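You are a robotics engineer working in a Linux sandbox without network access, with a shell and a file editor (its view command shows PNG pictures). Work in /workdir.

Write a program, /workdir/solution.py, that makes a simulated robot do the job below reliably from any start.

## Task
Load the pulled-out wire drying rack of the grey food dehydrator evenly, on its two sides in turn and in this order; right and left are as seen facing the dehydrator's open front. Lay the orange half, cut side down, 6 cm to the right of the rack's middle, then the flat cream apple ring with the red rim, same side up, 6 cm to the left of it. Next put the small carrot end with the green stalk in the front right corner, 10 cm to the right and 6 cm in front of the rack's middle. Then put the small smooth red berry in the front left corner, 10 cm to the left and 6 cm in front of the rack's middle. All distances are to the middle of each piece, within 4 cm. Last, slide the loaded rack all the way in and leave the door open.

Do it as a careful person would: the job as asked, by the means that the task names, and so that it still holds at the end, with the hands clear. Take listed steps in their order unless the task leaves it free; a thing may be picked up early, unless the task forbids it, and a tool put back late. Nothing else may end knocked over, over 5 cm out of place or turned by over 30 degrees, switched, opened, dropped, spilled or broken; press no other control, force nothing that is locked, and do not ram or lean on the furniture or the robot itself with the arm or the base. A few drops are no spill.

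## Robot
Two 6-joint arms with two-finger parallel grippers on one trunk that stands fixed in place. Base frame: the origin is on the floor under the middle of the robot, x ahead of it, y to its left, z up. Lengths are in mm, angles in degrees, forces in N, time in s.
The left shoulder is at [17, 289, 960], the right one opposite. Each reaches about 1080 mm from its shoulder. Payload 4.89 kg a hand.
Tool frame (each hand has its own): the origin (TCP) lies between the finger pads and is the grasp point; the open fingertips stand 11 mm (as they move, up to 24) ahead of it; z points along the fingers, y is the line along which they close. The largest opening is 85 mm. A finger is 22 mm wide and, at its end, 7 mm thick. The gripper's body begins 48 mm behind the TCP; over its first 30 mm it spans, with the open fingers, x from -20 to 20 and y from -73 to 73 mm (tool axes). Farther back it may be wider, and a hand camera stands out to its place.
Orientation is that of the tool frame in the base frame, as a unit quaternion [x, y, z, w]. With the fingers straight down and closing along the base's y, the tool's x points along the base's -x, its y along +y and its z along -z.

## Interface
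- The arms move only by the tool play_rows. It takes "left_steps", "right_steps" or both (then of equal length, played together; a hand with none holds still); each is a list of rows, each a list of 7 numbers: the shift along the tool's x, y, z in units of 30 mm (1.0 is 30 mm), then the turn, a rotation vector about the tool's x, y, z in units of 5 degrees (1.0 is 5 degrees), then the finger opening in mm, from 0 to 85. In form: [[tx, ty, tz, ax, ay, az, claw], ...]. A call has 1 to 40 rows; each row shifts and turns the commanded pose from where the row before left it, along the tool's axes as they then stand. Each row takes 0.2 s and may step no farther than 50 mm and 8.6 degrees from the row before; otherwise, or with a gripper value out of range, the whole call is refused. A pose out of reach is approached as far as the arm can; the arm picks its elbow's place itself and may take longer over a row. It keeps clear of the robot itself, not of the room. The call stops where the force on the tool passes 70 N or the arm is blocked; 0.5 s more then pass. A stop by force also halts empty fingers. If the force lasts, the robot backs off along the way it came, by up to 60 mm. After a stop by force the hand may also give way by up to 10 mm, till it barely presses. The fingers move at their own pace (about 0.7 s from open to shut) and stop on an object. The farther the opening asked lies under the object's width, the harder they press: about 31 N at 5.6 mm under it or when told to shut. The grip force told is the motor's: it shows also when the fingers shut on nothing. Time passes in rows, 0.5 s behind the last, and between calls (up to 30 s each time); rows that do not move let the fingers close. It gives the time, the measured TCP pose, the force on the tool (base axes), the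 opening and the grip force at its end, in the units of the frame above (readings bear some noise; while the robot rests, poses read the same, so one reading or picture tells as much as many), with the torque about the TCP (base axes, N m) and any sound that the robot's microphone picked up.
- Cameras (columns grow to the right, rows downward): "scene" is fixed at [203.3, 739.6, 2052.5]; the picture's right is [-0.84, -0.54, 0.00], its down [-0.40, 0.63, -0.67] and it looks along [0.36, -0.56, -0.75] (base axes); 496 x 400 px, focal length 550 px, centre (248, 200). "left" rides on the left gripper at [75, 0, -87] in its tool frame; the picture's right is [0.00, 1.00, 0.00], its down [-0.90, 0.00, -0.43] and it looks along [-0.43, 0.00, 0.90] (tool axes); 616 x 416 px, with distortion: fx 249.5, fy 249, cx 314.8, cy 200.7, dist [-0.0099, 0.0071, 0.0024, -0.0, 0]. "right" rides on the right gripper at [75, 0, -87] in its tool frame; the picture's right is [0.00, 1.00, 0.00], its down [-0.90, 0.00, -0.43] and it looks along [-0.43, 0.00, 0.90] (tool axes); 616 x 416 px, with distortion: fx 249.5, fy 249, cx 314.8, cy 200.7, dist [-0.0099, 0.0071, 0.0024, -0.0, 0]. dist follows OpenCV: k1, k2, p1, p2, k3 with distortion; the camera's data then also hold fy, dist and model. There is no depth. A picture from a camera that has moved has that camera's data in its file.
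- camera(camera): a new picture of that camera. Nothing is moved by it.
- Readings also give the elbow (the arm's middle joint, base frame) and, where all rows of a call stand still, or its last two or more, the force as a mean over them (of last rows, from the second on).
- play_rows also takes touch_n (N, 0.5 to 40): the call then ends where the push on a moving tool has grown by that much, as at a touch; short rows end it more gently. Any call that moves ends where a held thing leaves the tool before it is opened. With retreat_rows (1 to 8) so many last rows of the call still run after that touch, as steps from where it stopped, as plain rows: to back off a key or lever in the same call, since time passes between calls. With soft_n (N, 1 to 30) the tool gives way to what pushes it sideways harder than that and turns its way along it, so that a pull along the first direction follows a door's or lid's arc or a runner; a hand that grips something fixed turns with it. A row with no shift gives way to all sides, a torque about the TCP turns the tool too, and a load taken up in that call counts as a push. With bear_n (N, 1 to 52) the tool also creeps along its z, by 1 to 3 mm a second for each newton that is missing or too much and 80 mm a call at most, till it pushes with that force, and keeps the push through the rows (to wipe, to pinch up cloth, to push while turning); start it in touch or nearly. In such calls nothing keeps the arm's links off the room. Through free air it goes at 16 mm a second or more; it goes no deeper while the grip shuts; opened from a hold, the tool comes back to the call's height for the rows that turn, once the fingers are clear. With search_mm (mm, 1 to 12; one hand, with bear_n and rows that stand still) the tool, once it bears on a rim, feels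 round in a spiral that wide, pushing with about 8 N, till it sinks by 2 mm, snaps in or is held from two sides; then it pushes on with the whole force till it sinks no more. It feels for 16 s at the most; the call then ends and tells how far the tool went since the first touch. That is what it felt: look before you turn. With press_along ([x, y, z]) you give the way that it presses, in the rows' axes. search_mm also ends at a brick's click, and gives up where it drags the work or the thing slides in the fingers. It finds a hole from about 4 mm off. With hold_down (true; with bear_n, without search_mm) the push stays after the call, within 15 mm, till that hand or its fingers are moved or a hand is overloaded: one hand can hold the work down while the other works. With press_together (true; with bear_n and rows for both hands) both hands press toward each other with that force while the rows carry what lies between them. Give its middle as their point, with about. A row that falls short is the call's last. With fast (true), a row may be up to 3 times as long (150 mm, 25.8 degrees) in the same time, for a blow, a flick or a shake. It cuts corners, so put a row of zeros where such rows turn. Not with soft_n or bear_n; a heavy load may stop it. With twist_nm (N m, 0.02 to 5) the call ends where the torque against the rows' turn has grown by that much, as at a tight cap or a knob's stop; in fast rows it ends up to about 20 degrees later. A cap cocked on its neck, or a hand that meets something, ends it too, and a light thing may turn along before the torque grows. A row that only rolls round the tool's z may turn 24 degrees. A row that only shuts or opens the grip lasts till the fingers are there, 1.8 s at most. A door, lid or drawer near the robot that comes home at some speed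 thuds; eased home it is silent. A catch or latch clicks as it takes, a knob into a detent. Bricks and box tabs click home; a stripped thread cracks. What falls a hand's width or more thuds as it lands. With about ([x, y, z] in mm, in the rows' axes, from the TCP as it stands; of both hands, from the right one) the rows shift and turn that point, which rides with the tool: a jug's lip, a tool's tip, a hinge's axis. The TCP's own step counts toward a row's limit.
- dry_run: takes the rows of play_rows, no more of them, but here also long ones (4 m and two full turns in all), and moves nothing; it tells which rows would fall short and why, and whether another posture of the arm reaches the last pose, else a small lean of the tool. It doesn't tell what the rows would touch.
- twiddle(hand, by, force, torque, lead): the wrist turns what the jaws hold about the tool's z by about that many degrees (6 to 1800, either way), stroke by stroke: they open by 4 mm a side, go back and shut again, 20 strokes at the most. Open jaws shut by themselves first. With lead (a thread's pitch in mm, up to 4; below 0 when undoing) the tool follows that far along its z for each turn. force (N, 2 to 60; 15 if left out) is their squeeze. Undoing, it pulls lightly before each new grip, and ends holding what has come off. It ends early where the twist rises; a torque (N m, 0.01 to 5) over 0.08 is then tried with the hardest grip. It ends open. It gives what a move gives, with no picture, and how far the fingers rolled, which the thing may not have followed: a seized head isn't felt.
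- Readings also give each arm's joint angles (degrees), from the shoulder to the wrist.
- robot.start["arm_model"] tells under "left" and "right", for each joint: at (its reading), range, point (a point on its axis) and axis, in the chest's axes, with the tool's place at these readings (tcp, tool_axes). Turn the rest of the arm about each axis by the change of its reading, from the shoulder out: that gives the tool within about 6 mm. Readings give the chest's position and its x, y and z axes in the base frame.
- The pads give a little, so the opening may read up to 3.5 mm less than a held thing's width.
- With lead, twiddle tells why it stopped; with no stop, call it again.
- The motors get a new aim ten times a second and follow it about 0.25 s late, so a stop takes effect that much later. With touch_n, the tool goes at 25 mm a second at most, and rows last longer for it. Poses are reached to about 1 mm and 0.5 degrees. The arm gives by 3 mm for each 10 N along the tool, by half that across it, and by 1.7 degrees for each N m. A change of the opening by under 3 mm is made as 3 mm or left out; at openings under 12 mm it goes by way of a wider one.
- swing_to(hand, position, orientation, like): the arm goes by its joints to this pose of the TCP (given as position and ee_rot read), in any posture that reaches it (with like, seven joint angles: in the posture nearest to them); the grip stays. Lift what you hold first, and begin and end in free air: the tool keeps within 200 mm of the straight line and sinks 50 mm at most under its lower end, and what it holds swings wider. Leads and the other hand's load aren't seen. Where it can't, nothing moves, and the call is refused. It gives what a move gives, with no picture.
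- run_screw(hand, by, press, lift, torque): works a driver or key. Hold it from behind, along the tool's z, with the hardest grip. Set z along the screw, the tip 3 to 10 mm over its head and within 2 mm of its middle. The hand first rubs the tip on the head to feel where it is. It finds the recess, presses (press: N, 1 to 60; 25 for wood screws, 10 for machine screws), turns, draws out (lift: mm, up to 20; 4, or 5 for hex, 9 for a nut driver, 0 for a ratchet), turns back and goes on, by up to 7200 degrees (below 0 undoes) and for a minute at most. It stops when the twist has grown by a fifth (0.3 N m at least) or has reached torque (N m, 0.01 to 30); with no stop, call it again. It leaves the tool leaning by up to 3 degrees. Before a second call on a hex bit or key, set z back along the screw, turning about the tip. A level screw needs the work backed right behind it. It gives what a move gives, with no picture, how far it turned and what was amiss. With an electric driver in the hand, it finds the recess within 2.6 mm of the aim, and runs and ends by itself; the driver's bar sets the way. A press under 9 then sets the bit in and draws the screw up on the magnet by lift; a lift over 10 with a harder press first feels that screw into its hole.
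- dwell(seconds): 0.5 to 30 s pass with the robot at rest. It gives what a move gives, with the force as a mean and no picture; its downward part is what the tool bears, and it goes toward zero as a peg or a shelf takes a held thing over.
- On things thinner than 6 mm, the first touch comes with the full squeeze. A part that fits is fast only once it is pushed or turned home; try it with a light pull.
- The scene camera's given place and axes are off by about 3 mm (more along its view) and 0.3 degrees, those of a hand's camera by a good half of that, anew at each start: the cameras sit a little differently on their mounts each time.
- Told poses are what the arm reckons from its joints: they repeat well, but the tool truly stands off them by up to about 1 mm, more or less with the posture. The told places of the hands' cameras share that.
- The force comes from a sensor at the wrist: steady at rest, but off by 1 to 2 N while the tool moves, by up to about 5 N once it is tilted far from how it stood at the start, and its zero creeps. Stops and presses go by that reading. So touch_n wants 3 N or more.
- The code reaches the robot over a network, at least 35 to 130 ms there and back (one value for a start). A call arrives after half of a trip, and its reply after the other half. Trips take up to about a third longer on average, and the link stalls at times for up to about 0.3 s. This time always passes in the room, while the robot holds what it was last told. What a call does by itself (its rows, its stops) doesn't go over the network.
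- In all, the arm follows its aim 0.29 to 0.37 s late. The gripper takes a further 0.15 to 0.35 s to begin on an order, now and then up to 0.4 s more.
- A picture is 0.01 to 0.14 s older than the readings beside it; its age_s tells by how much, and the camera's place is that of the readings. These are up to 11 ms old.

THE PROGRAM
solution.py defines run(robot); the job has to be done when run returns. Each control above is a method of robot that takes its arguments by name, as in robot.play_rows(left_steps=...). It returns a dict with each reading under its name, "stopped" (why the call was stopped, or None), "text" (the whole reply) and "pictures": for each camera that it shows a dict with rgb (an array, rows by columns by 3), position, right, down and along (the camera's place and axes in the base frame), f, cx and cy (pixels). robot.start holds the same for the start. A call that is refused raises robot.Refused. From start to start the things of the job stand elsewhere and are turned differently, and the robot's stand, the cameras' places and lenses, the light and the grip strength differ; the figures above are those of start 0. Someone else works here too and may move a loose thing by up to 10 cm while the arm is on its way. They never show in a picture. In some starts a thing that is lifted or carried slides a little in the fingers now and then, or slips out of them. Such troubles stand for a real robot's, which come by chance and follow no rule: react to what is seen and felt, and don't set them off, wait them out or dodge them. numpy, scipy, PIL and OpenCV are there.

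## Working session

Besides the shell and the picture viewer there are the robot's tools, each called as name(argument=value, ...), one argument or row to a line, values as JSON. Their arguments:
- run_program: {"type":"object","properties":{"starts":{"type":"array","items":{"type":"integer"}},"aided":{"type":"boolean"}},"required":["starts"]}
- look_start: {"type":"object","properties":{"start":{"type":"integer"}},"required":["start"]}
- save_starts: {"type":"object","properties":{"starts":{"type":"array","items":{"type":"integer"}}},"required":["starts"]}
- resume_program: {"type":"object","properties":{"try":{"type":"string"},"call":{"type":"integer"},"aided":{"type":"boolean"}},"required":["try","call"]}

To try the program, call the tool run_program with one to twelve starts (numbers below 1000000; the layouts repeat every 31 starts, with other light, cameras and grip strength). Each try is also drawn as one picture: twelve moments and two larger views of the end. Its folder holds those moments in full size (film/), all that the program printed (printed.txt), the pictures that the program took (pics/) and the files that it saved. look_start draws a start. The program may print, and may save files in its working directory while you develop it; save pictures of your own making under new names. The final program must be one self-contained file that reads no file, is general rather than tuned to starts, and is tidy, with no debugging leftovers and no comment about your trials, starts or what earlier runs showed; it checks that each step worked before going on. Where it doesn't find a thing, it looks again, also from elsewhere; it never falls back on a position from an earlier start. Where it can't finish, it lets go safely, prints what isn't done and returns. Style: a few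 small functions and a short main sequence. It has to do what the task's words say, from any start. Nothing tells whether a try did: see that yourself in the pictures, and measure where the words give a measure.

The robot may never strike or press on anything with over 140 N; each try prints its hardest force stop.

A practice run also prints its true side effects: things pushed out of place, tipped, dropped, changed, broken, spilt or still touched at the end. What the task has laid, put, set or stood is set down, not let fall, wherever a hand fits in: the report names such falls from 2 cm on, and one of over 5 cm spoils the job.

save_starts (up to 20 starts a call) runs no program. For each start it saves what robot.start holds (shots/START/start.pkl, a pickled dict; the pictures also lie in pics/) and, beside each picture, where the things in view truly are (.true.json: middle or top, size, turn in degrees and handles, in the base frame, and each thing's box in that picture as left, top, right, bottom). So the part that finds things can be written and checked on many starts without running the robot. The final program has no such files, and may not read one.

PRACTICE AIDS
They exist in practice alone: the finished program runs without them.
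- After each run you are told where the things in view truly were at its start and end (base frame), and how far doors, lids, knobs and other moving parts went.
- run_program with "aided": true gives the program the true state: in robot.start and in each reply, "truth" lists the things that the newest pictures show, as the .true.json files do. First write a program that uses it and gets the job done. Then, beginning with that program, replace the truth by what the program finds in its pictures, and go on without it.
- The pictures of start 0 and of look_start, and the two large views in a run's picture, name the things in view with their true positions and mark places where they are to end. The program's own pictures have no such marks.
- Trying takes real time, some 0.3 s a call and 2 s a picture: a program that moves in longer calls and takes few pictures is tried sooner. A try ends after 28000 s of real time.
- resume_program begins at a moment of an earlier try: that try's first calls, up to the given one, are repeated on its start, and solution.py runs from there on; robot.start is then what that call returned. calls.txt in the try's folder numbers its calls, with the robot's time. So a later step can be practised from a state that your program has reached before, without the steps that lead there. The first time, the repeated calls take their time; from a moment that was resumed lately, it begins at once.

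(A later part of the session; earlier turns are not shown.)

```bash
cd /workdir/dev; ls -la . ../runs; cat p0_head.py p1_geom.py
```

```text
.:
total 76
drwxr-xr-x 2 agent agent 4096 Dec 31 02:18 .
drwxr-xr-x 8 agent agent 4096 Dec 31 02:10 ..
-rw-r--r-- 1 agent agent 1896 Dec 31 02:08 common.py
-rw-r--r-- 1 agent agent 1777 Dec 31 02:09 explore_lib.py
-rw-r--r-- 1 agent agent  732 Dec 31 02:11 mont.py
-rw-r--r-- 1 agent agent 1367 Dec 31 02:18 p0_head.py
-rw-r--r-- 1 agent agent 6394 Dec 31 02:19 p1_geom.py
-rw-r--r-- 1 agent agent 4607 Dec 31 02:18 p2_cell.py
-rw-r--r-- 1 agent agent 5101 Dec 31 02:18 p3_plan.py
-rw-r--r-- 1 agent agent 1733 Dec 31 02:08 t1.py
-rw-r--r-- 1 agent agent 2723 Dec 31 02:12 t2.py
-rw-r--r-- 1 agent agent 1501 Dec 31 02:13 t3.py
-rw-r--r-- 1 agent agent  896 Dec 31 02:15 t4.py
-rw-r--r-- 1 agent agent 2347 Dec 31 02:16 t5.py
-rw-r--r-- 1 agent agent 4796 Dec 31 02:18 x_steps1.py

../runs:
total 32
drwxr-xr-x 8 agent agent 4096 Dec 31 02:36 .
drwxr-xr-x 8 agent agent 4096 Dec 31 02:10 ..
drwxr-xr-x 4 agent agent 4096 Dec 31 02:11 003_start0
drwxr-xr-x 4 agent agent 4096 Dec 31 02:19 004_start0
drwxr-xr-x 4 agent agent 4096 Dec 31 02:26 005_start0
drwxr-xr-x 3 agent agent 4096 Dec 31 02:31 006_start0
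drwxr-xr-x 3 agent agent 4096 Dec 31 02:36 007_start0
drwxr-xr-x 3 agent agent 4096 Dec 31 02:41 008_start0
"""Load the dehydrator's pulled-out rack with four pieces of food and slide it in.

Places are given in the work frame: its origin is on the floor under the middle of the pulled-out
rack, x points into the dehydrator, y to the left and z up. A pose is (x, y, z, yaw, lean, tilt);
with all angles 0 the fingers point down and close along y, and tilt swings them forward.
"""
from collections import namedtuple
from itertools import product

import cv2
import numpy as np
from scipy.spatial.transform import Rotation

COUNTER, RACK = 914.0, 1026.0
HANDLE_FACE, HANDLE_TOP, RACK_TRAVEL = -102.0, 1035.0, 170.0
HOVER = 90.0
SIDES = {"left": 1, "right": -1}
DOWN, UP = np.diag([-1.0, 1.0, -1.0]), np.array([0.0, 0.0, 1.0])

# outline: (radius, height) pairs; gap: fingertips above the support; stiff: dislike of a tilted grip
Piece = namedtuple("Piece", "name goal outline opening gap stiff")
ORANGE = Piece("orange half", (0, -60), ((36, 0), (34.5, 10), (30, 20), (22, 28.5), (10, 34.6)), 85, 1.0, 1.0)
RING = Piece("apple ring", (0, 60), ((33.3, 0), (33.3, 6)), 85, 0.5, 3.0)
CARROT = Piece("carrot end", (-60, -100), ((14, 0), (13, 14), (4, 20)), 56, 2.0, 1.0)
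BERRY = Piece("berry", (-60, 100), ((6, 0), (12.5, 6), (14.5, 14), (12.5, 22), (6, 27)), 56, 3.0, 1.0)
PIECES = (ORANGE, RING, CARROT, BERRY)


class Trouble(Exception):
    """A step could not be done."""


# ---------------------------------------------------------------- the arms and the room

def block(x, y, z, yaw=0.0, rounding=0.0):
    """An upright block from its ranges, turned about its middle and grown by `rounding` in plan."""
    return [np.mean(x), np.mean(y), np.ptp(x) / 2, np.ptp(y) / 2, np.radians(yaw), rounding, *z]


RACK_BLOCKS = [block((-92, 52), (-140, 140), (1020, RACK)), block((HANDLE_FACE, -84), (-41, 41), (1022, HANDLE_TOP))]
KITCHEN = [
    block((-148, 480), (-390, 3000), (0, COUNTER)),
    block((465, 900), (-3000, 3000), (0, 2500)),                    # wall
    block((150, 480), (-420, 3000), (1450, 2500)),                  # wall cabinets
    block((52, 480), (-1300, -410), (0, 2500)),                     # pantry
    block((22, 60), (-830, -720), (950, 1140)),                     # its knobs
    block((-160, 480), (-2300, -1300), (0, 2500)),                  # fridge
    block((50, 362), (-161, 161), (COUNTER, 1230)),                 # dehydrator
    block((24, 52), (-127, -93), (1178, 1214)),                     # its dial
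    block((-255, 63), (214, 230), (COUNTER, 1165), yaw=-25),        # its door
    block((-220, -220), (304, 304), (1026, 1062), rounding=20),     # the door's knob
    block((250, 480), (235, 300), (COUNTER, 1050), rounding=55),    # things kept at the back
    block((195, 215), (600, 600), (COUNTER, 1060), rounding=105),   # egg cooker
    block((82, 130), (555, 650), (COUNTER, 1005)),                  # its handle and button
    block((70, 480), (790, 1400), (COUNTER, 1080)),                 # things farther along
]


def unit(vectors):
    return vectors / np.linalg.norm(vectors, axis=-1, keepdims=True)


def dot(a, b):
    return np.sum(a * b, axis=-1)


def wrap(degrees):
    return (degrees + 180) % 360 - 180


def yaw_matrix(degrees):
    return Rotation.from_euler("z", degrees, degrees=True).as_matrix()


def tool_axes(poses):
    turns = Rotation.from_euler("ZXY", poses[..., 3:].reshape(-1, 3) * [1, 1, -1], degrees=True)
    return turns.as_matrix().reshape(*poses.shape[:-1], 3, 3) @ DOWN


def shifted(pose, by):
    return pose + np.concatenate([by, np.zeros_like(by)], axis=-1)


def tip_reach(opening):
    """How far the fingertips stand ahead of the TCP; they advance as the fingers close."""
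    return 11 + 0.94 * (np.sqrt(57.15 ** 2 - (opening / 2 - 4.9) ** 2) - 43)


def hand_balls(opening):
    """Balls (x, y, z, radius) in the tool frame that cover the hand; the first four are the pads."""
    half, tip = opening / 2, tip_reach(opening)
    fingers = [(half + 5, tip - 8, 11), (half + 7, tip - 26, 12), (half + 14, tip - 54, 20), (half / 5 + 44, -84, 20)]
    return np.array([(0, sign * y, z, r) for y, z, r in fingers for sign in (1, -1)]
                    + [(0, 0, -76, 30), (0, 0, -118, 42), (-38, 0, -96, 24), (-38, 0, -116, 22), (83, 0, -99, 24),
                       (56, 0, -118, 12), (0, 0, -155, 42), (0, 0, -195, 42), (0, 0, -250, 44)])


def arm_balls(side, shoulder, facing, poses):
    """Balls over the links from the wrist back, the degrees left to the joints' limits, and the arm's heading."""
    sign, axes = SIDES[side], tool_axes(poses)
    wrist3 = poses[:, :3] - 242 * axes[..., 2]
    out = wrist3 - shoulder
    heading = np.arctan2(out[:, 1], out[:, 0]) + sign * np.arcsin(134 / np.hypot(*out.T[:2]).clip(135))
    ahead = np.stack([np.cos(heading), np.sin(heading), 0 * heading], axis=-1)
    inward = sign * np.cross(ahead, UP)
    link = unit(sign * np.cross(inward, axes[..., 2]))
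    wrist2 = wrist3 - 100 * link
    wrist1 = wrist2 - 127 * inward
    far, high = dot(wrist1 - shoulder, ahead), wrist1[:, 2] - shoulder[2]
    span = np.hypot(far, high)
    rise = np.arctan2(high, far) + np.arccos(((span ** 2 + 425 ** 2 - 392 ** 2) / (850 * span)).clip(-1, 1))
    bend = np.arccos(((span ** 2 - 425 ** 2 - 392 ** 2) / (850 * 392)).clip(-1, 1))
    elbow = shoulder + 425 * (np.cos(rise)[:, None] * ahead + np.sin(rise)[:, None] * UP)
    joints = np.degrees([heading, np.pi / 2 - rise, bend, np.pi / 2 - rise + bend + np.arctan2(link[:, 2], dot(link, ahead)),
                         np.arccos(dot(axes[..., 2], inward)), np.arctan2(dot(axes[..., 1], link), -dot(axes[..., 0], link))]).T
    joints[:, 0] = wrap(joints[:, 0] - facing)
    room = np.minimum(joints - [-168, -93, 8, -64, 15, -173], [168, 110, 160, 271, 165, 173] - joints).min(axis=1)
    capsules = [(wrist2 + 50 * link, wrist2 - 12 * link, 43, 2), (wrist2 - 50 * inward, wrist1 - 20 * inward, 43, 3),
                (wrist1, elbow, 44, 8), (elbow + 20 * inward, elbow + 140 * inward, 60, 2),
                (elbow + 138 * inward, shoulder + 138 * inward, 62, 6)]
    balls = [np.c_[a + (b - a) * t, np.full(len(poses), r)] for a, b, r, n in capsules for t in np.linspace(0, 1, n)]
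    return np.stack(balls, axis=1), room - (span - 817).clip(0), np.degrees(heading)


def block_gaps(balls, blocks):
    """Distance from each ball to each block, negative where they overlap."""
    x, y, z, radius = np.moveaxis(balls.astype(np.float32), -1, 0)[..., None]
    mid_x, mid_y, half_x, half_y, yaw, rounding, low, top = np.array(blocks, np.float32).T

    def outside(a, b):
        return np.sqrt(a.clip(0) ** 2 + b.clip(0) ** 2) + np.maximum(a, b).clip(None, 0)

    x, y = x - mid_x, y - mid_y
    plan = outside(abs(x * np.cos(yaw) + y * np.sin(yaw)) - half_x, abs(y * np.cos(yaw) - x * np.sin(yaw)) - half_y)
    return outside(plan - rounding, np.maximum(low - z, z - top)) - radius


def ball_gaps(balls, others):
    """Least distance between two sets of balls."""
    a, b = balls.astype(np.float32)[..., :, None, :], others.astype(np.float32)[..., None, :, :]
    apart = np.sqrt(sum((a[..., i] - b[..., i]) ** 2 for i in range(3)))
    return (apart - a[..., 3] - b[..., 3]).min(axis=(-1, -2))


def risk(clearance):
    """Cost of passing something closely: 1 at a touch, fading within a few centimetres."""
    return np.exp(-clearance.clip(0) / 10) - clearance.clip(None, 0) / 10


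def between(waypoints, step):
    """Poses along straight lines through the waypoints, at most `step` mm and step / 5 degrees apart."""
    poses = [waypoints[0]]
    for a, b in zip(waypoints, waypoints[1:]):
        count = int(max(np.linalg.norm((b - a)[:3]), 5 * abs(b - a)[3:].sum()) / step) + 1
        poses += list(np.linspace(a, b, count + 1)[1:])
    return np.array(poses)
```

```bash
cd /workdir/dev; cat p2_cell.py p3_plan.py
```

```text
class Cell:
    """The robot and what is known of its surroundings."""

    def __init__(self, robot):
        self.robot, self.reading = robot, robot.start
        self.site = np.zeros(3)                     # x, y and yaw of the work frame in the base frame
        self.grip = dict.fromkeys(SIDES, 85.0)      # opening asked of each hand
        self.load = dict.fromkeys(SIDES)            # ball in the tool frame round what each hand holds
        self.places = {}                            # middle of each piece's foot, as last seen
        self.rack = RACK_BLOCKS
        self.random = np.random.default_rng(0)

    def from_base(self, point):
        return (np.asarray(point, float) - [*self.site[:2], 0]) @ yaw_matrix(self.site[2])

    def shoulder(self, side):
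        return self.from_base([60, 420 * SIDES[side], self.reading["chest position"][2]])

    def unwound(self, side, poses):
        """The same poses, each yaw within half a turn of the arm's heading, as the last joint has it."""
        heading = arm_balls(side, self.shoulder(side), -self.site[2], poses)[2]
        return np.c_[poses[:, :3], heading + wrap(poses[:, 3] - heading), poses[:, 4:]]

    def pose(self, side):
        axes = yaw_matrix(-self.site[2]) @ Rotation.from_quat(self.reading[side + "_ee_rot"]).as_matrix()
        angles = Rotation.from_matrix(axes @ DOWN).as_euler("ZXY", degrees=True) * [1, 1, -1]
        return self.unwound(side, np.r_[self.from_base(self.reading[side + "_position"]), angles][None])[0]

    def opening(self, side):
        return self.reading[side + "_opening"]

    def balls(self, side, poses, opening):
        """Balls over the load, the hand and the arm at these poses, and the room left to the joints."""
        hand = hand_balls(opening)
        hand = np.vstack([hand[0] if self.load[side] is None else self.load[side], hand])
        middles = poses[:, None, :3] + hand[:, :3] @ tool_axes(poses).transpose(0, 2, 1)
        hand = np.concatenate([middles, np.tile(hand[:, 3:], (len(poses), 1, 1))], axis=-1)
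        return hand, *arm_balls(side, self.shoulder(side), -self.site[2], poses)[:2]

    def clearance(self, side, poses, opening=None, support=0.0, target=None, alone=False):
        """Least gap at each pose between this arm and all else; the pads may touch what is no higher than `support`."""
        x, y, _ = self.from_base([0, 0, 0])
        blocks = KITCHEN + self.rack + [block((x - 165, x + 165), (y - 555, y + 555), (0, 800), -self.site[2])]
        blocks += [block((x, x), (y, y), (z, z + piece.outline[-1][1]), rounding=max(piece.outline)[0])
                   for piece, (x, y, z) in self.places.items() if piece != target]
        blocks += [block((x, x), (y, y), (0, z + 65), rounding=70) for x, y, z in map(self.shoulder, SIDES)]
        flat = poses.reshape(-1, 6)
        hand, arm, room = self.balls(side, flat, opening or self.opening(side))
        moving = np.concatenate([hand, arm[:, :-6]], axis=1)
        gaps = block_gaps(moving, blocks)
        gaps[:, :5, np.array(blocks)[:, 7] <= support] = np.inf
        least = np.min([gaps.min(axis=(1, 2)), 3 * room, ball_gaps(hand[:, :-3], arm[:, 6:])], axis=0)
        if not alone:
            idle = other(side)
            still = np.concatenate(self.balls(idle, self.pose(idle)[None], self.opening(idle))[:2], axis=1)
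            least = np.minimum(least, ball_gaps(moving[:, 7:], still[:, 7:]) - 20)
        return least.reshape(poses.shape[:-1])

    def play(self, side, waypoints, step, **options):
        """Move along straight lines through the waypoints, `step` mm a row; tells why it stopped, if it did."""
        poses = between([self.pose(side), *waypoints], step)
        axes = tool_axes(poses)
        shifts = np.einsum("nji,nj->ni", axes[:-1], np.diff(poses[:, :3], axis=0)) / 30
        turns = Rotation.from_matrix(axes[:-1].transpose(0, 2, 1) @ axes[1:]).as_rotvec(degrees=True) / 5
        rows = np.c_[shifts, turns, np.full(len(shifts), self.grip[side])].tolist()
        for first in range(0, len(rows), 40):
            self.reading = self.robot.play_rows(**{side + "_steps": rows[first:first + 40]}, **options)
            if self.reading["stopped"]:
                break
        return self.reading["stopped"]

    def set_grip(self, side, opening):
        self.grip[side] = float(opening)
        self.reading = self.robot.play_rows(**{side + "_steps": [[0] * 6 + [float(opening)]]})

    def picture(self, camera):
        return self.robot.camera(camera=camera)["pictures"][camera]


def other(side):
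    return "left" if side == "right" else "right"


# ---------------------------------------------------------------- planning

def plan_route(cell, side, goal):
    """Waypoints to the goal: a straight line if that is clear, else three bends refined by sampling."""
    start = cell.pose(side)
    straight = cell.clearance(side, between([start, goal], 8))
    ends = min(straight[0], straight[-1])
    if straight.min() > max(min(25, ends - 2), 0):
        return [goal]
    along = np.linspace(0, 1, 7, endpoint=False)[:, None]
    for lift in (120, 250, 0, 200):
        mean = shifted(np.linspace(start, goal, 5)[1:4], np.tile(lift * UP, (3, 1)))
        spread = np.tile([70.0, 70.0, 90.0, 25.0, 0.0, 12.0], (3, 1))
        best = mean[None]
        for _ in range(8):
            bends = np.concatenate([best, mean + spread * cell.random.normal(size=(70, 3, 6))])
            corners = np.concatenate([np.tile(start, (len(bends), 1, 1)), bends, np.tile(goal, (len(bends), 1, 1))], axis=1)
            legs = np.diff(corners, axis=1)
            poses = corners[:, :-1, None] + legs[:, :, None] * along
            toll = 1 + 40 * risk(cell.clearance(side, poses) / 1.5)
            if cell.load[side] is not None:         # carry food low and over the counter
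                toll += (poses[..., 2] - COUNTER) / 300 + ((-90 - poses[..., 0]) / 40).clip(0, 3)
            costs = dot(np.linalg.norm(legs * [1, 1, 1, 2, 2, 2], axis=-1), toll.mean(axis=-1))
            best = bends[np.argsort(costs)[:8]]
            mean, spread = best.mean(axis=0), 0.4 * spread + 0.6 * best.std(axis=0)
        if cell.clearance(side, between([start, *best[0], goal], 8)).min() > min(12, ends - 4):
            return [*best[0], goal]
    raise Trouble(f"no clear way for the {side} arm")


def travel(cell, side, goal):
    """Go to a pose round whatever is in the way."""
    goal = cell.unwound(side, goal[None])[0]
    stopped = cell.play(side, plan_route(cell, side, goal), 35 if cell.load[side] is None else 25)
    if stopped or np.linalg.norm((cell.pose(side) - goal)[:3]) > 10:
        raise Trouble(f"the {side} arm did not get there: {stopped}")


def clearest(cell, side, poses, dislike, **options):
    """Of these poses, the one that best trades clearance against dislike."""
    return poses[np.argmin(10 * risk(cell.clearance(side, poses, **options) / 2) + dislike)]


def park(cell, side):
    """Swing an arm out of the other's way."""
    shoulder = cell.shoulder(side)
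    swing, reach, height = np.array(list(product(range(40, 91, 10), (330, 400), (1280, 1360)))).T
    heading = np.degrees(np.arctan2(-shoulder[1], -shoulder[0])) + SIDES[side] * swing
    places = shoulder[:2] + reach[:, None] * yaw_matrix(heading)[:, :2, 0]
    poses = np.c_[places, height, heading, np.zeros((len(swing), 2))]
    travel(cell, side, clearest(cell, side, poses, abs(swing - 65) / 100))


def grip_pose(piece, place, angles):
    """The tool's pose when it holds a piece that stands at `place`, the lower corners of its pads just above the support."""
    poses = np.concatenate([np.zeros_like(angles), angles], axis=-1)
    axes = tool_axes(poses)
    tips = place + UP * (piece.gap + 11 * abs(axes[..., 2:, 0]))
    return shifted(poses, tips - axes[..., 2] * tip_reach(2 * max(piece.outline)[0]))


def backed_off(pose, distance):
    """A grip pose raised a little and drawn back along the fingers."""
    return shifted(pose, 14 * UP - distance * tool_axes(pose)[..., 2])


def grip_costs(cell, side, piece, place, angles, opening):
    """How bad it is to come in along the fingers to a piece at `place`, for each of the angles."""
    poses = grip_pose(piece, place, angles)
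    way_in = np.stack([poses] + [backed_off(poses, distance) for distance in (0, 30, 60, HOVER)])
    gaps = cell.clearance(side, way_in, opening, place[2], piece, alone=True).min(axis=0)
    return 10 * risk(gaps) + 100 * (gaps < 2)


def plan_grip(cell, piece, busy):
    """The hand and the tool angles for taking a piece, such that it can be set down level on the rack."""
    tilts, yaws = np.meshgrid(np.arange(-50, 51, 5.0), np.arange(-180, 180, 10.0), indexing="ij")
    angles = np.stack([yaws, 0 * yaws, tilts], axis=-1)
    options = []
    for side in SIDES:
        take = grip_costs(cell, side, piece, cell.places[piece], angles, piece.opening)
        put = np.min([grip_costs(cell, side, piece, goal, angles, piece.opening).min(axis=1) + toll
                      for goal, toll in goals(piece)], axis=0)
        change = abs(wrap(yaws - cell.pose(side)[3])) / 400 + (0.3 * (side != busy))
        costs = take + put[:, None] + piece.stiff * (tilts / 30) ** 2 + change
        options.append((costs.min(), side, angles.reshape(-1, 3)[costs.argmin()]))
    cost, side, best = min(options, key=lambda option: option[0])
    if cost > 100:
        raise Trouble(f"no hand can get at the {piece.name}")
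    return side, best


def goals(piece):
    """Where a piece belongs, and a spot a little farther from the dehydrator, each with its cost."""
    x, y = piece.goal
    return [(np.array([x, y, RACK]), 0.0), (np.array([max(x - 12, -60), y, RACK]), 0.6)]
```

```bash
cd /workdir/dev; cat x_steps1.py common.py mont.py t5.py
```

```text
import pickle
NAMES=dict(zip(PIECES,['orange half','apple ring','carrot end','frozen strawberry']))
def absorb(cell,r):
    for t in r['truth']:
        for p,n in NAMES.items():
            if t['name']==n:
                c=cell.from_base(t['centre']); cell.true[p]=(c.round(1),t['tilt'],t['foot_top_z'])
def look(cell,cam,tag):
    r=cell.robot.camera(camera=cam); absorb(cell,r); cell.n+=1
    pickle.dump(dict(pic=r['pictures'][cam],truth=r['truth'],site=cell.site,reading={k:v for k,v in cell.reading.items() if k!='pictures'},cam=cam,tag=tag),open(f'p{cell.n:03d}.pkl','wb'))
def log(cell,side,what):
    r=cell.reading; print(f"{r['t']:6.1f} {what:8s}",side,cell.pose(side).round(1),'F',r[side+'_wrist_force'],'open',r[side+'_opening'],r[side+'_gripper_force'],r['stopped'],[l for l in r['text'].split('\n') if 'sound' in l])
def place_of(cell,piece):
    c,t,f=cell.true[piece]; return np.r_[c[:2],COUNTER if c[2]<1000 else RACK]
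def run(robot):
    np.set_printoptions(suppress=True)
    cell=Cell(robot); cell.true={}; cell.n=0
    r=[t for t in robot.start['truth'] if t['name']=='dehydrator middle rack'][0]
    cell.site=np.array([*r['top'][:2],r['yaw']+90]); absorb(cell,robot.start)
    park(cell,'left'); 
    for side,p in(('right',[-260,-60,1380,0,0,15]),('right',[-130,-250,1250,0,0,10]),('left',[-130,430,1330,0,0,10])):
        if side=='left': park(cell,'right')
        try: travel(cell,side,np.array(p,float)); look(cell,side,'survey')
        except Trouble as e: print(e)
    busy='left'
    for piece in PIECES:
        cell.places={p:place_of(cell,p) for p in cell.true}
        side,ang=plan_grip(cell,piece,busy); print('==',piece.name,side,ang,cell.true[piece])
        if side!=busy: park(cell,busy)
        busy=side
        cell.set_grip(side,piece.opening)
        g=cell.unwound(side,grip_pose(piece,cell.places[piece],ang)[None])[0]
        travel(cell,side,backed_off(g,HOVER)); log(cell,side,'hover'); look(cell,side,'hover'); print(cell.true[piece])
        cell.places[piece]=place_of(cell,piece)
        g=cell.unwound(side,grip_pose(piece,cell.places[piece],ang)[None])[0]
        cell.play(side,[backed_off(g,40)],15); look(cell,side,'near'); print(cell.true[piece])
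        cell.places[piece]=place_of(cell,piece)
        g=cell.unwound(side,grip_pose(piece,cell.places[piece],ang)[None])[0]
        grow=(tip_reach(2*max(piece.outline)[0])-tip_reach(piece.opening))*np.cos(np.radians(ang[2]))
        print('g',g.round(1),'expected touch z',g[2]-grow-piece.gap)
        cell.play(side,[backed_off(g,35),backed_off(g,0),g],5,touch_n=5); log(cell,side,'in')
        cell.play(side,[shifted(g,-20*UP)],1,touch_n=4); log(cell,side,'touch')
        z=cell.pose(side)[2]; g[2]=z+grow+piece.gap
        cell.play(side,[g],5); log(cell,side,'up')
        look(cell,side,'around')
        cell.set_grip(side,0); log(cell,side,'shut'); look(cell,side,'shut'); print(cell.true[piece])
        cell.load[side]=np.r_[(cell.places[piece]+UP*piece.outline[-1][1]/2-g[:3])@tool_axes(g),max(piece.outline)[0]]
        del cell.places[piece]
        cell.play(side,[backed_off(g,0),backed_off(g,HOVER)],10); log(cell,side,'lift'); look(cell,side,'lift'); print(cell.true[piece])
        yaws=np.arange(-180,180,10.); A=np.c_[yaws,0*yaws,0*yaws+ang[2]]
        opts=[(grip_costs(cell,side,piece,goal,A,piece.opening)+toll+abs(wrap(yaws-ang[0]))/400,goal) for goal,toll in goals(piece)]
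        c,goal=min(opts,key=lambda o:o[0].min()); q=cell.unwound(side,grip_pose(piece,goal,A[c.argmin()])[None])[0]; print('put',goal,q.round(1),c.min())
        travel(cell,side,backed_off(q,HOVER)); log(cell,side,'over'); look(cell,side,'over'); print(cell.true[piece])
        cell.play(side,[backed_off(q,0)],10,touch_n=5); log(cell,side,'in')
        cell.play(side,[shifted(q,-10*UP)],1.5,touch_n=4); log(cell,side,'touch'); look(cell,side,'down'); print(cell.true[piece])
        cell.set_grip(side,piece.opening); log(cell,side,'open'); cell.load[side]=None
        cell.play(side,[backed_off(q,0),backed_off(q,HOVER)],12); log(cell,side,'out'); look(cell,side,'placed'); print(cell.true[piece])
    cell.places={p:place_of(cell,p) for p in cell.true}
    side=busy; cell.set_grip(side,0)
    a=np.array([0,0,0,0,0,60.]); ax=tool_axes(a)
    a=shifted(a,np.array([HANDLE_FACE-25,0,1029])-ax@[-6,0,24])
    print('clear',cell.clearance(side,a[None]))
    travel(cell,side,shifted(a,np.array([-25,0,0]))); log(cell,side,'front'); look(cell,side,'front')
    for k in range(22):
        a=shifted(a,np.array([10,0,0]))
        s=cell.play(side,[a],3,touch_n=30); log(cell,side,'push')
        if s or abs(cell.reading[side+'_wrist_force'][0])>20: break
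    look(cell,side,'in')
    cell.play(side,[shifted(a,np.array([-150,0,30]))],20); look(cell,side,'end'); print(cell.true)
import json,pickle,numpy as np,cv2
def load(i):
    d=pickle.load(open(f'/workdir/shots/{i}/start.pkl','rb'))
    T={}
    for c in ['scene','left','right']:
        for t in json.load(open(f'/workdir/shots/{i}/pics/000_{c}.true.json'))['things']: T[t['name']]=t
    return d,T
def frame(T):
    r=T['dehydrator middle rack']; a=np.radians(r['yaw']+90)
    R=np.array([[np.cos(a),-np.sin(a),0],[np.sin(a),np.cos(a),0],[0,0,1]])
    return R,np.array([r['top'][0],r['top'][1],0.])
def local(p,T):
    R,o=frame(T); q=dict(p)
    q['position']=R.T@(np.array(p['position'])-o)
    for k in('right','down','along'): q[k]=R.T@np.array(p[k])
    return q
def K(p): return np.array([[p['f'],0,p['cx']],[0,p.get('fy',p['f']),p['cy']],[0,0,1.]])
def proj(p,X):
    X=np.asarray(X,float); sh=X.shape[:-1]
    c=(X.reshape(-1,3)-p['position'])@np.array([p['right'],p['down'],p['along']]).T
    z=np.where(c[:,2]>1,c[:,2],np.nan)
    x,y=c[:,0]/z,c[:,1]/z
    k1,k2,p1,p2,k3=p.get('dist',np.zeros(5)); r=x*x+y*y; g=1+k1*r+k2*r*r+k3*r**3
    xd=x*g+2*p1*x*y+p2*(r+2*x*x); yd=y*g+p1*(r+2*y*y)+2*p2*x*y
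    return np.stack([xd*p['f']+p['cx'],yd*p.get('fy',p['f'])+p['cy']],-1).reshape(*sh,2)
def ray(p,uv):
    n=cv2.undistortPoints(np.array([[uv]],float),K(p),np.array(p.get('dist',np.zeros(5)),float))[0,0]
    d=n[0]*p['right']+n[1]*p['down']+p['along']; return d/np.linalg.norm(d)
def tri(obs):
    A=np.zeros((3,3));b=np.zeros(3)
    for p,uv in obs:
        d=ray(p,uv);M=np.eye(3)-np.outer(d,d);A+=M;b+=M@p['position']
    X=np.linalg.solve(A,b)
    return X,[round(float(np.linalg.norm(proj(p,X)-uv)),1) for p,uv in obs]
def topdown(p,z=914,u=(-300,480),v=(-560,900),s=2.):
    U,V=np.meshgrid(np.arange(u[1],u[0],-s),np.arange(v[1],v[0],-s),indexing='ij')
    m=np.nan_to_num(proj(p,np.stack([U,V,U*0+z],-1)),nan=-1).astype(np.float32)
    return cv2.remap(p['rgb'],m[...,0],m[...,1],cv2.INTER_LINEAR)
import sys,cv2,numpy as np,os
# usage: mont.py out cols scale files...
out,cols,sc=sys.argv[1],int(sys.argv[2]),float(sys.argv[3])
ims=[]
for f in sys.argv[4:]:
    im=cv2.imread(f)
    if 'left' in os.path.basename(f) or 'right' in os.path.basename(f): im=im[::-1,::-1]
    c=np.zeros((416,616,3),np.uint8); s=min(416/im.shape[0],616/im.shape[1],1); im=cv2.resize(im,None,fx=s,fy=s); c[:im.shape[0],:im.shape[1]]=im
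    c=cv2.resize(c,None,fx=sc,fy=sc,interpolation=cv2.INTER_CUBIC if sc>1 else cv2.INTER_AREA)
    cv2.putText(c,'/'.join(f.split('/')[-3::2]),(3,14),0,.45,(0,255,255),1); ims.append(c)
while len(ims)%cols: ims.append(ims[0]*0)
cv2.imwrite(out,np.vstack([np.hstack(ims[i:i+cols]) for i in range(0,len(ims),cols)]))
import time,sys
from common import load,frame
exec(open('p0_head.py').read()+open('p1_geom.py').read())
def allballs(side,sh,fac,poses,opening):
    hb=hand_balls(opening); ax=tool_axes(poses)
    hand=np.concatenate([poses[:,None,:3]+np.einsum('nij,bj->nbi',ax,hb[:,:3]),np.tile(hb[:,3:],(len(poses),1,1))],-1)
    arm,room,head=arm_balls(side,sh,fac,poses)
    return hand,arm,room,head
def clear(side,sh,fac,poses,opening,blocks,floor):
    hand,arm,room,head=allballs(side,sh,fac,poses,opening)
    g=block_gaps(np.concatenate([hand,arm],1),blocks)
    g[:,:4,np.array(blocks)[:,7]<=floor+1]=99
    return np.minimum(np.minimum(g.min((1,2)),3*room),ball_gaps(hand[:,:14],arm[:,6:]))
def grasps(at,piece,tilts,yaws):
    T,Y=np.meshgrid(tilts,yaws,indexing='ij'); poses=np.zeros((T.size,6)); poses[:,3]=Y.ravel(); poses[:,5]=T.ravel()
    ax=tool_axes(poses); w=2*max(r for r,h in piece.outline)
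    poses[:,:3]=at+UP*(piece.gap+11*abs(ax[:,2,0]))[:,None]-ax[...,2]*tip_reach(w)
    return poses,ax
tilts=np.arange(-50,51,5); yaws=np.arange(-180,180,10)
for i in range(31):
    d,T=load(i); R,o=frame(T); fac=-np.degrees(np.arctan2(R[1,0],R[0,0]))
    where={}
    for p,n in zip(PIECES,['orange half','apple ring','carrot end','frozen strawberry']):
        where[p]=np.r_[(R.T@(np.array(T[n]['centre'])-o))[:2],COUNTER] if n in T else np.array([222,-260,COUNTER])
    s='%2d'%i
    for p in PIECES:
        blocks=KITCHEN+RACK_BLOCKS+[block([w[0]]*2,[w[1]]*2,(w[2],w[2]+q.outline[-1][1]),rounding=max(q.outline)[0]) for q,w in where.items() if q!=p]
        res=[]
        for side in SIDES:
            sh=R.T@(np.array([60,420*SIDES[side],960.])-o); C=[]
            for at in(where[p],np.r_[p.goal,RACK]):
                poses,ax=grasps(at,p,tilts,yaws)
                c=np.min([clear(side,sh,fac,shifted(poses,UP*u-ax[...,2]*b),p.opening,blocks,at[2]) for u,b in((0,0),(12,0),(12,30),(12,60),(12,90))],0)
                C.append(c.reshape(len(tilts),-1))
            cost=10*risk(C[0].max(1))+10*risk(C[1].max(1))+p.stiff*(tilts/30)**2
            k=cost.argmin(); res.append((cost[k],side,tilts[k],yaws[C[0][k].argmax()],C[0][k].max(),yaws[C[1][k].argmax()],C[1][k].max()))
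        r=min(res); s+=' | %s %s t%3d pick y%4d c%3.0f put y%4d c%3.0f'%(p.name[:3],r[1][0],*r[2:])
        where[p]=np.r_[p.goal,RACK]
    print(s,flush=True)
```

```bash
cd /workdir/dev; python3 mont.py ../tmp/a.png 4 0.75 $(for i in 0 1 2 3 4 5 6 7 8 9 10 11 12 13 14 15; do echo ../shots/$i/pics/000_scene.png; done); cat ../shots/0/pics/000_scene.true.json | head -120; ls ../runs/005_start0
```

```text
{"time_s": 0.0, "things": [{"name": "orange half", "centre": [886.0, -250.0, 932.0], "size": [72.0, 72.0, 36.0], "yaw": -90.0, "tilt": 0, "foot_top_z": [914.0, 950.0], "box": [237, 142, 248, 162]}, {"name": "dehydrator middle rack", "top": [750.0, 10.0, 1026.0], "size": [250.0, 160.0], "yaw": -90.0}, {"name": "apple ring", "centre": [742.0, 317.0, 917.0], "size": [68.0, 65.0, 6.0], "yaw": -166.0, "tilt": 0, "foot_top_z": [914.0, 920.0], "box": [138, 304, 168, 331]}, {"name": "carrot end", "centre": [768.0, -296.0, 924.0], "size": [28.0, 28.0, 20.0], "yaw": -19.0, "tilt": 0, "foot_top_z": [914.0, 934.0], "box": [273, 153, 282, 162]}, {"name": "frozen strawberry", "centre": [658.0, 323.0, 927.0], "size": [28.0, 30.0, 28.0], "yaw": 92.0, "tilt": 8, "foot_top_z": [911.0, 944.0], "box": [174, 329, 186, 342]}, {"name": "dehydrator middle tray", "centre": [768.0, 10.0, 1024.0], "handles": [[651.0, 10.0, 1030.0]], "moves": "slides", "axis": [-1.0, 0.0, 0.0], "now": 170.0, "shut_open": [0.0, 170.0], "box": [159, 150, 282, 256]}, {"name": "dehydrator door", "centre": [652.0, 233.0, 1041.0], "handles": [[532.0, 316.0, 1044.0]], "moves": "turns", "axis": [0.0, 0.0, -1.0], "pivot": [800.0, 168.0, 914.0], "now": 115.0, "shut_open": [0.0, 115.0], "box": [161, 196, 241, 360]}, {"name": "dehydrator dial", "centre": [792.0, -100.0, 1196.0], "handles": [[786.0, -100.0, 1196.0]], "moves":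 "turns", "axis": [1.0, 0.0, 0.0], "pivot": [802.0, -100.0, 1196.0], "now": 0.0, "shut_open": [0.0, 180.0], "box": [225, 112, 237, 125]}]}calls.txt
film
film.png
p001.pkl
p002.pkl
p003.pkl
p004.pkl
p005.pkl
p006.pkl
p007.pkl
p008.pkl
p009.pkl
p010.pkl
p011.pkl
p012.pkl
p013.pkl
p014.pkl
p015.pkl
p016.pkl
p017.pkl
p018.pkl
p019.pkl
p020.pkl
p021.pkl
p022.pkl
p023.pkl
p024.pkl
p025.pkl
p026.pkl
p027.pkl
p028.pkl
p029.pkl
p030.pkl
p031.pkl
p032.pkl
p033.pkl
p034.pkl
p035.pkl
p036.pkl
p037.pkl
p038.pkl
pics
printed.txt
solution.py
```

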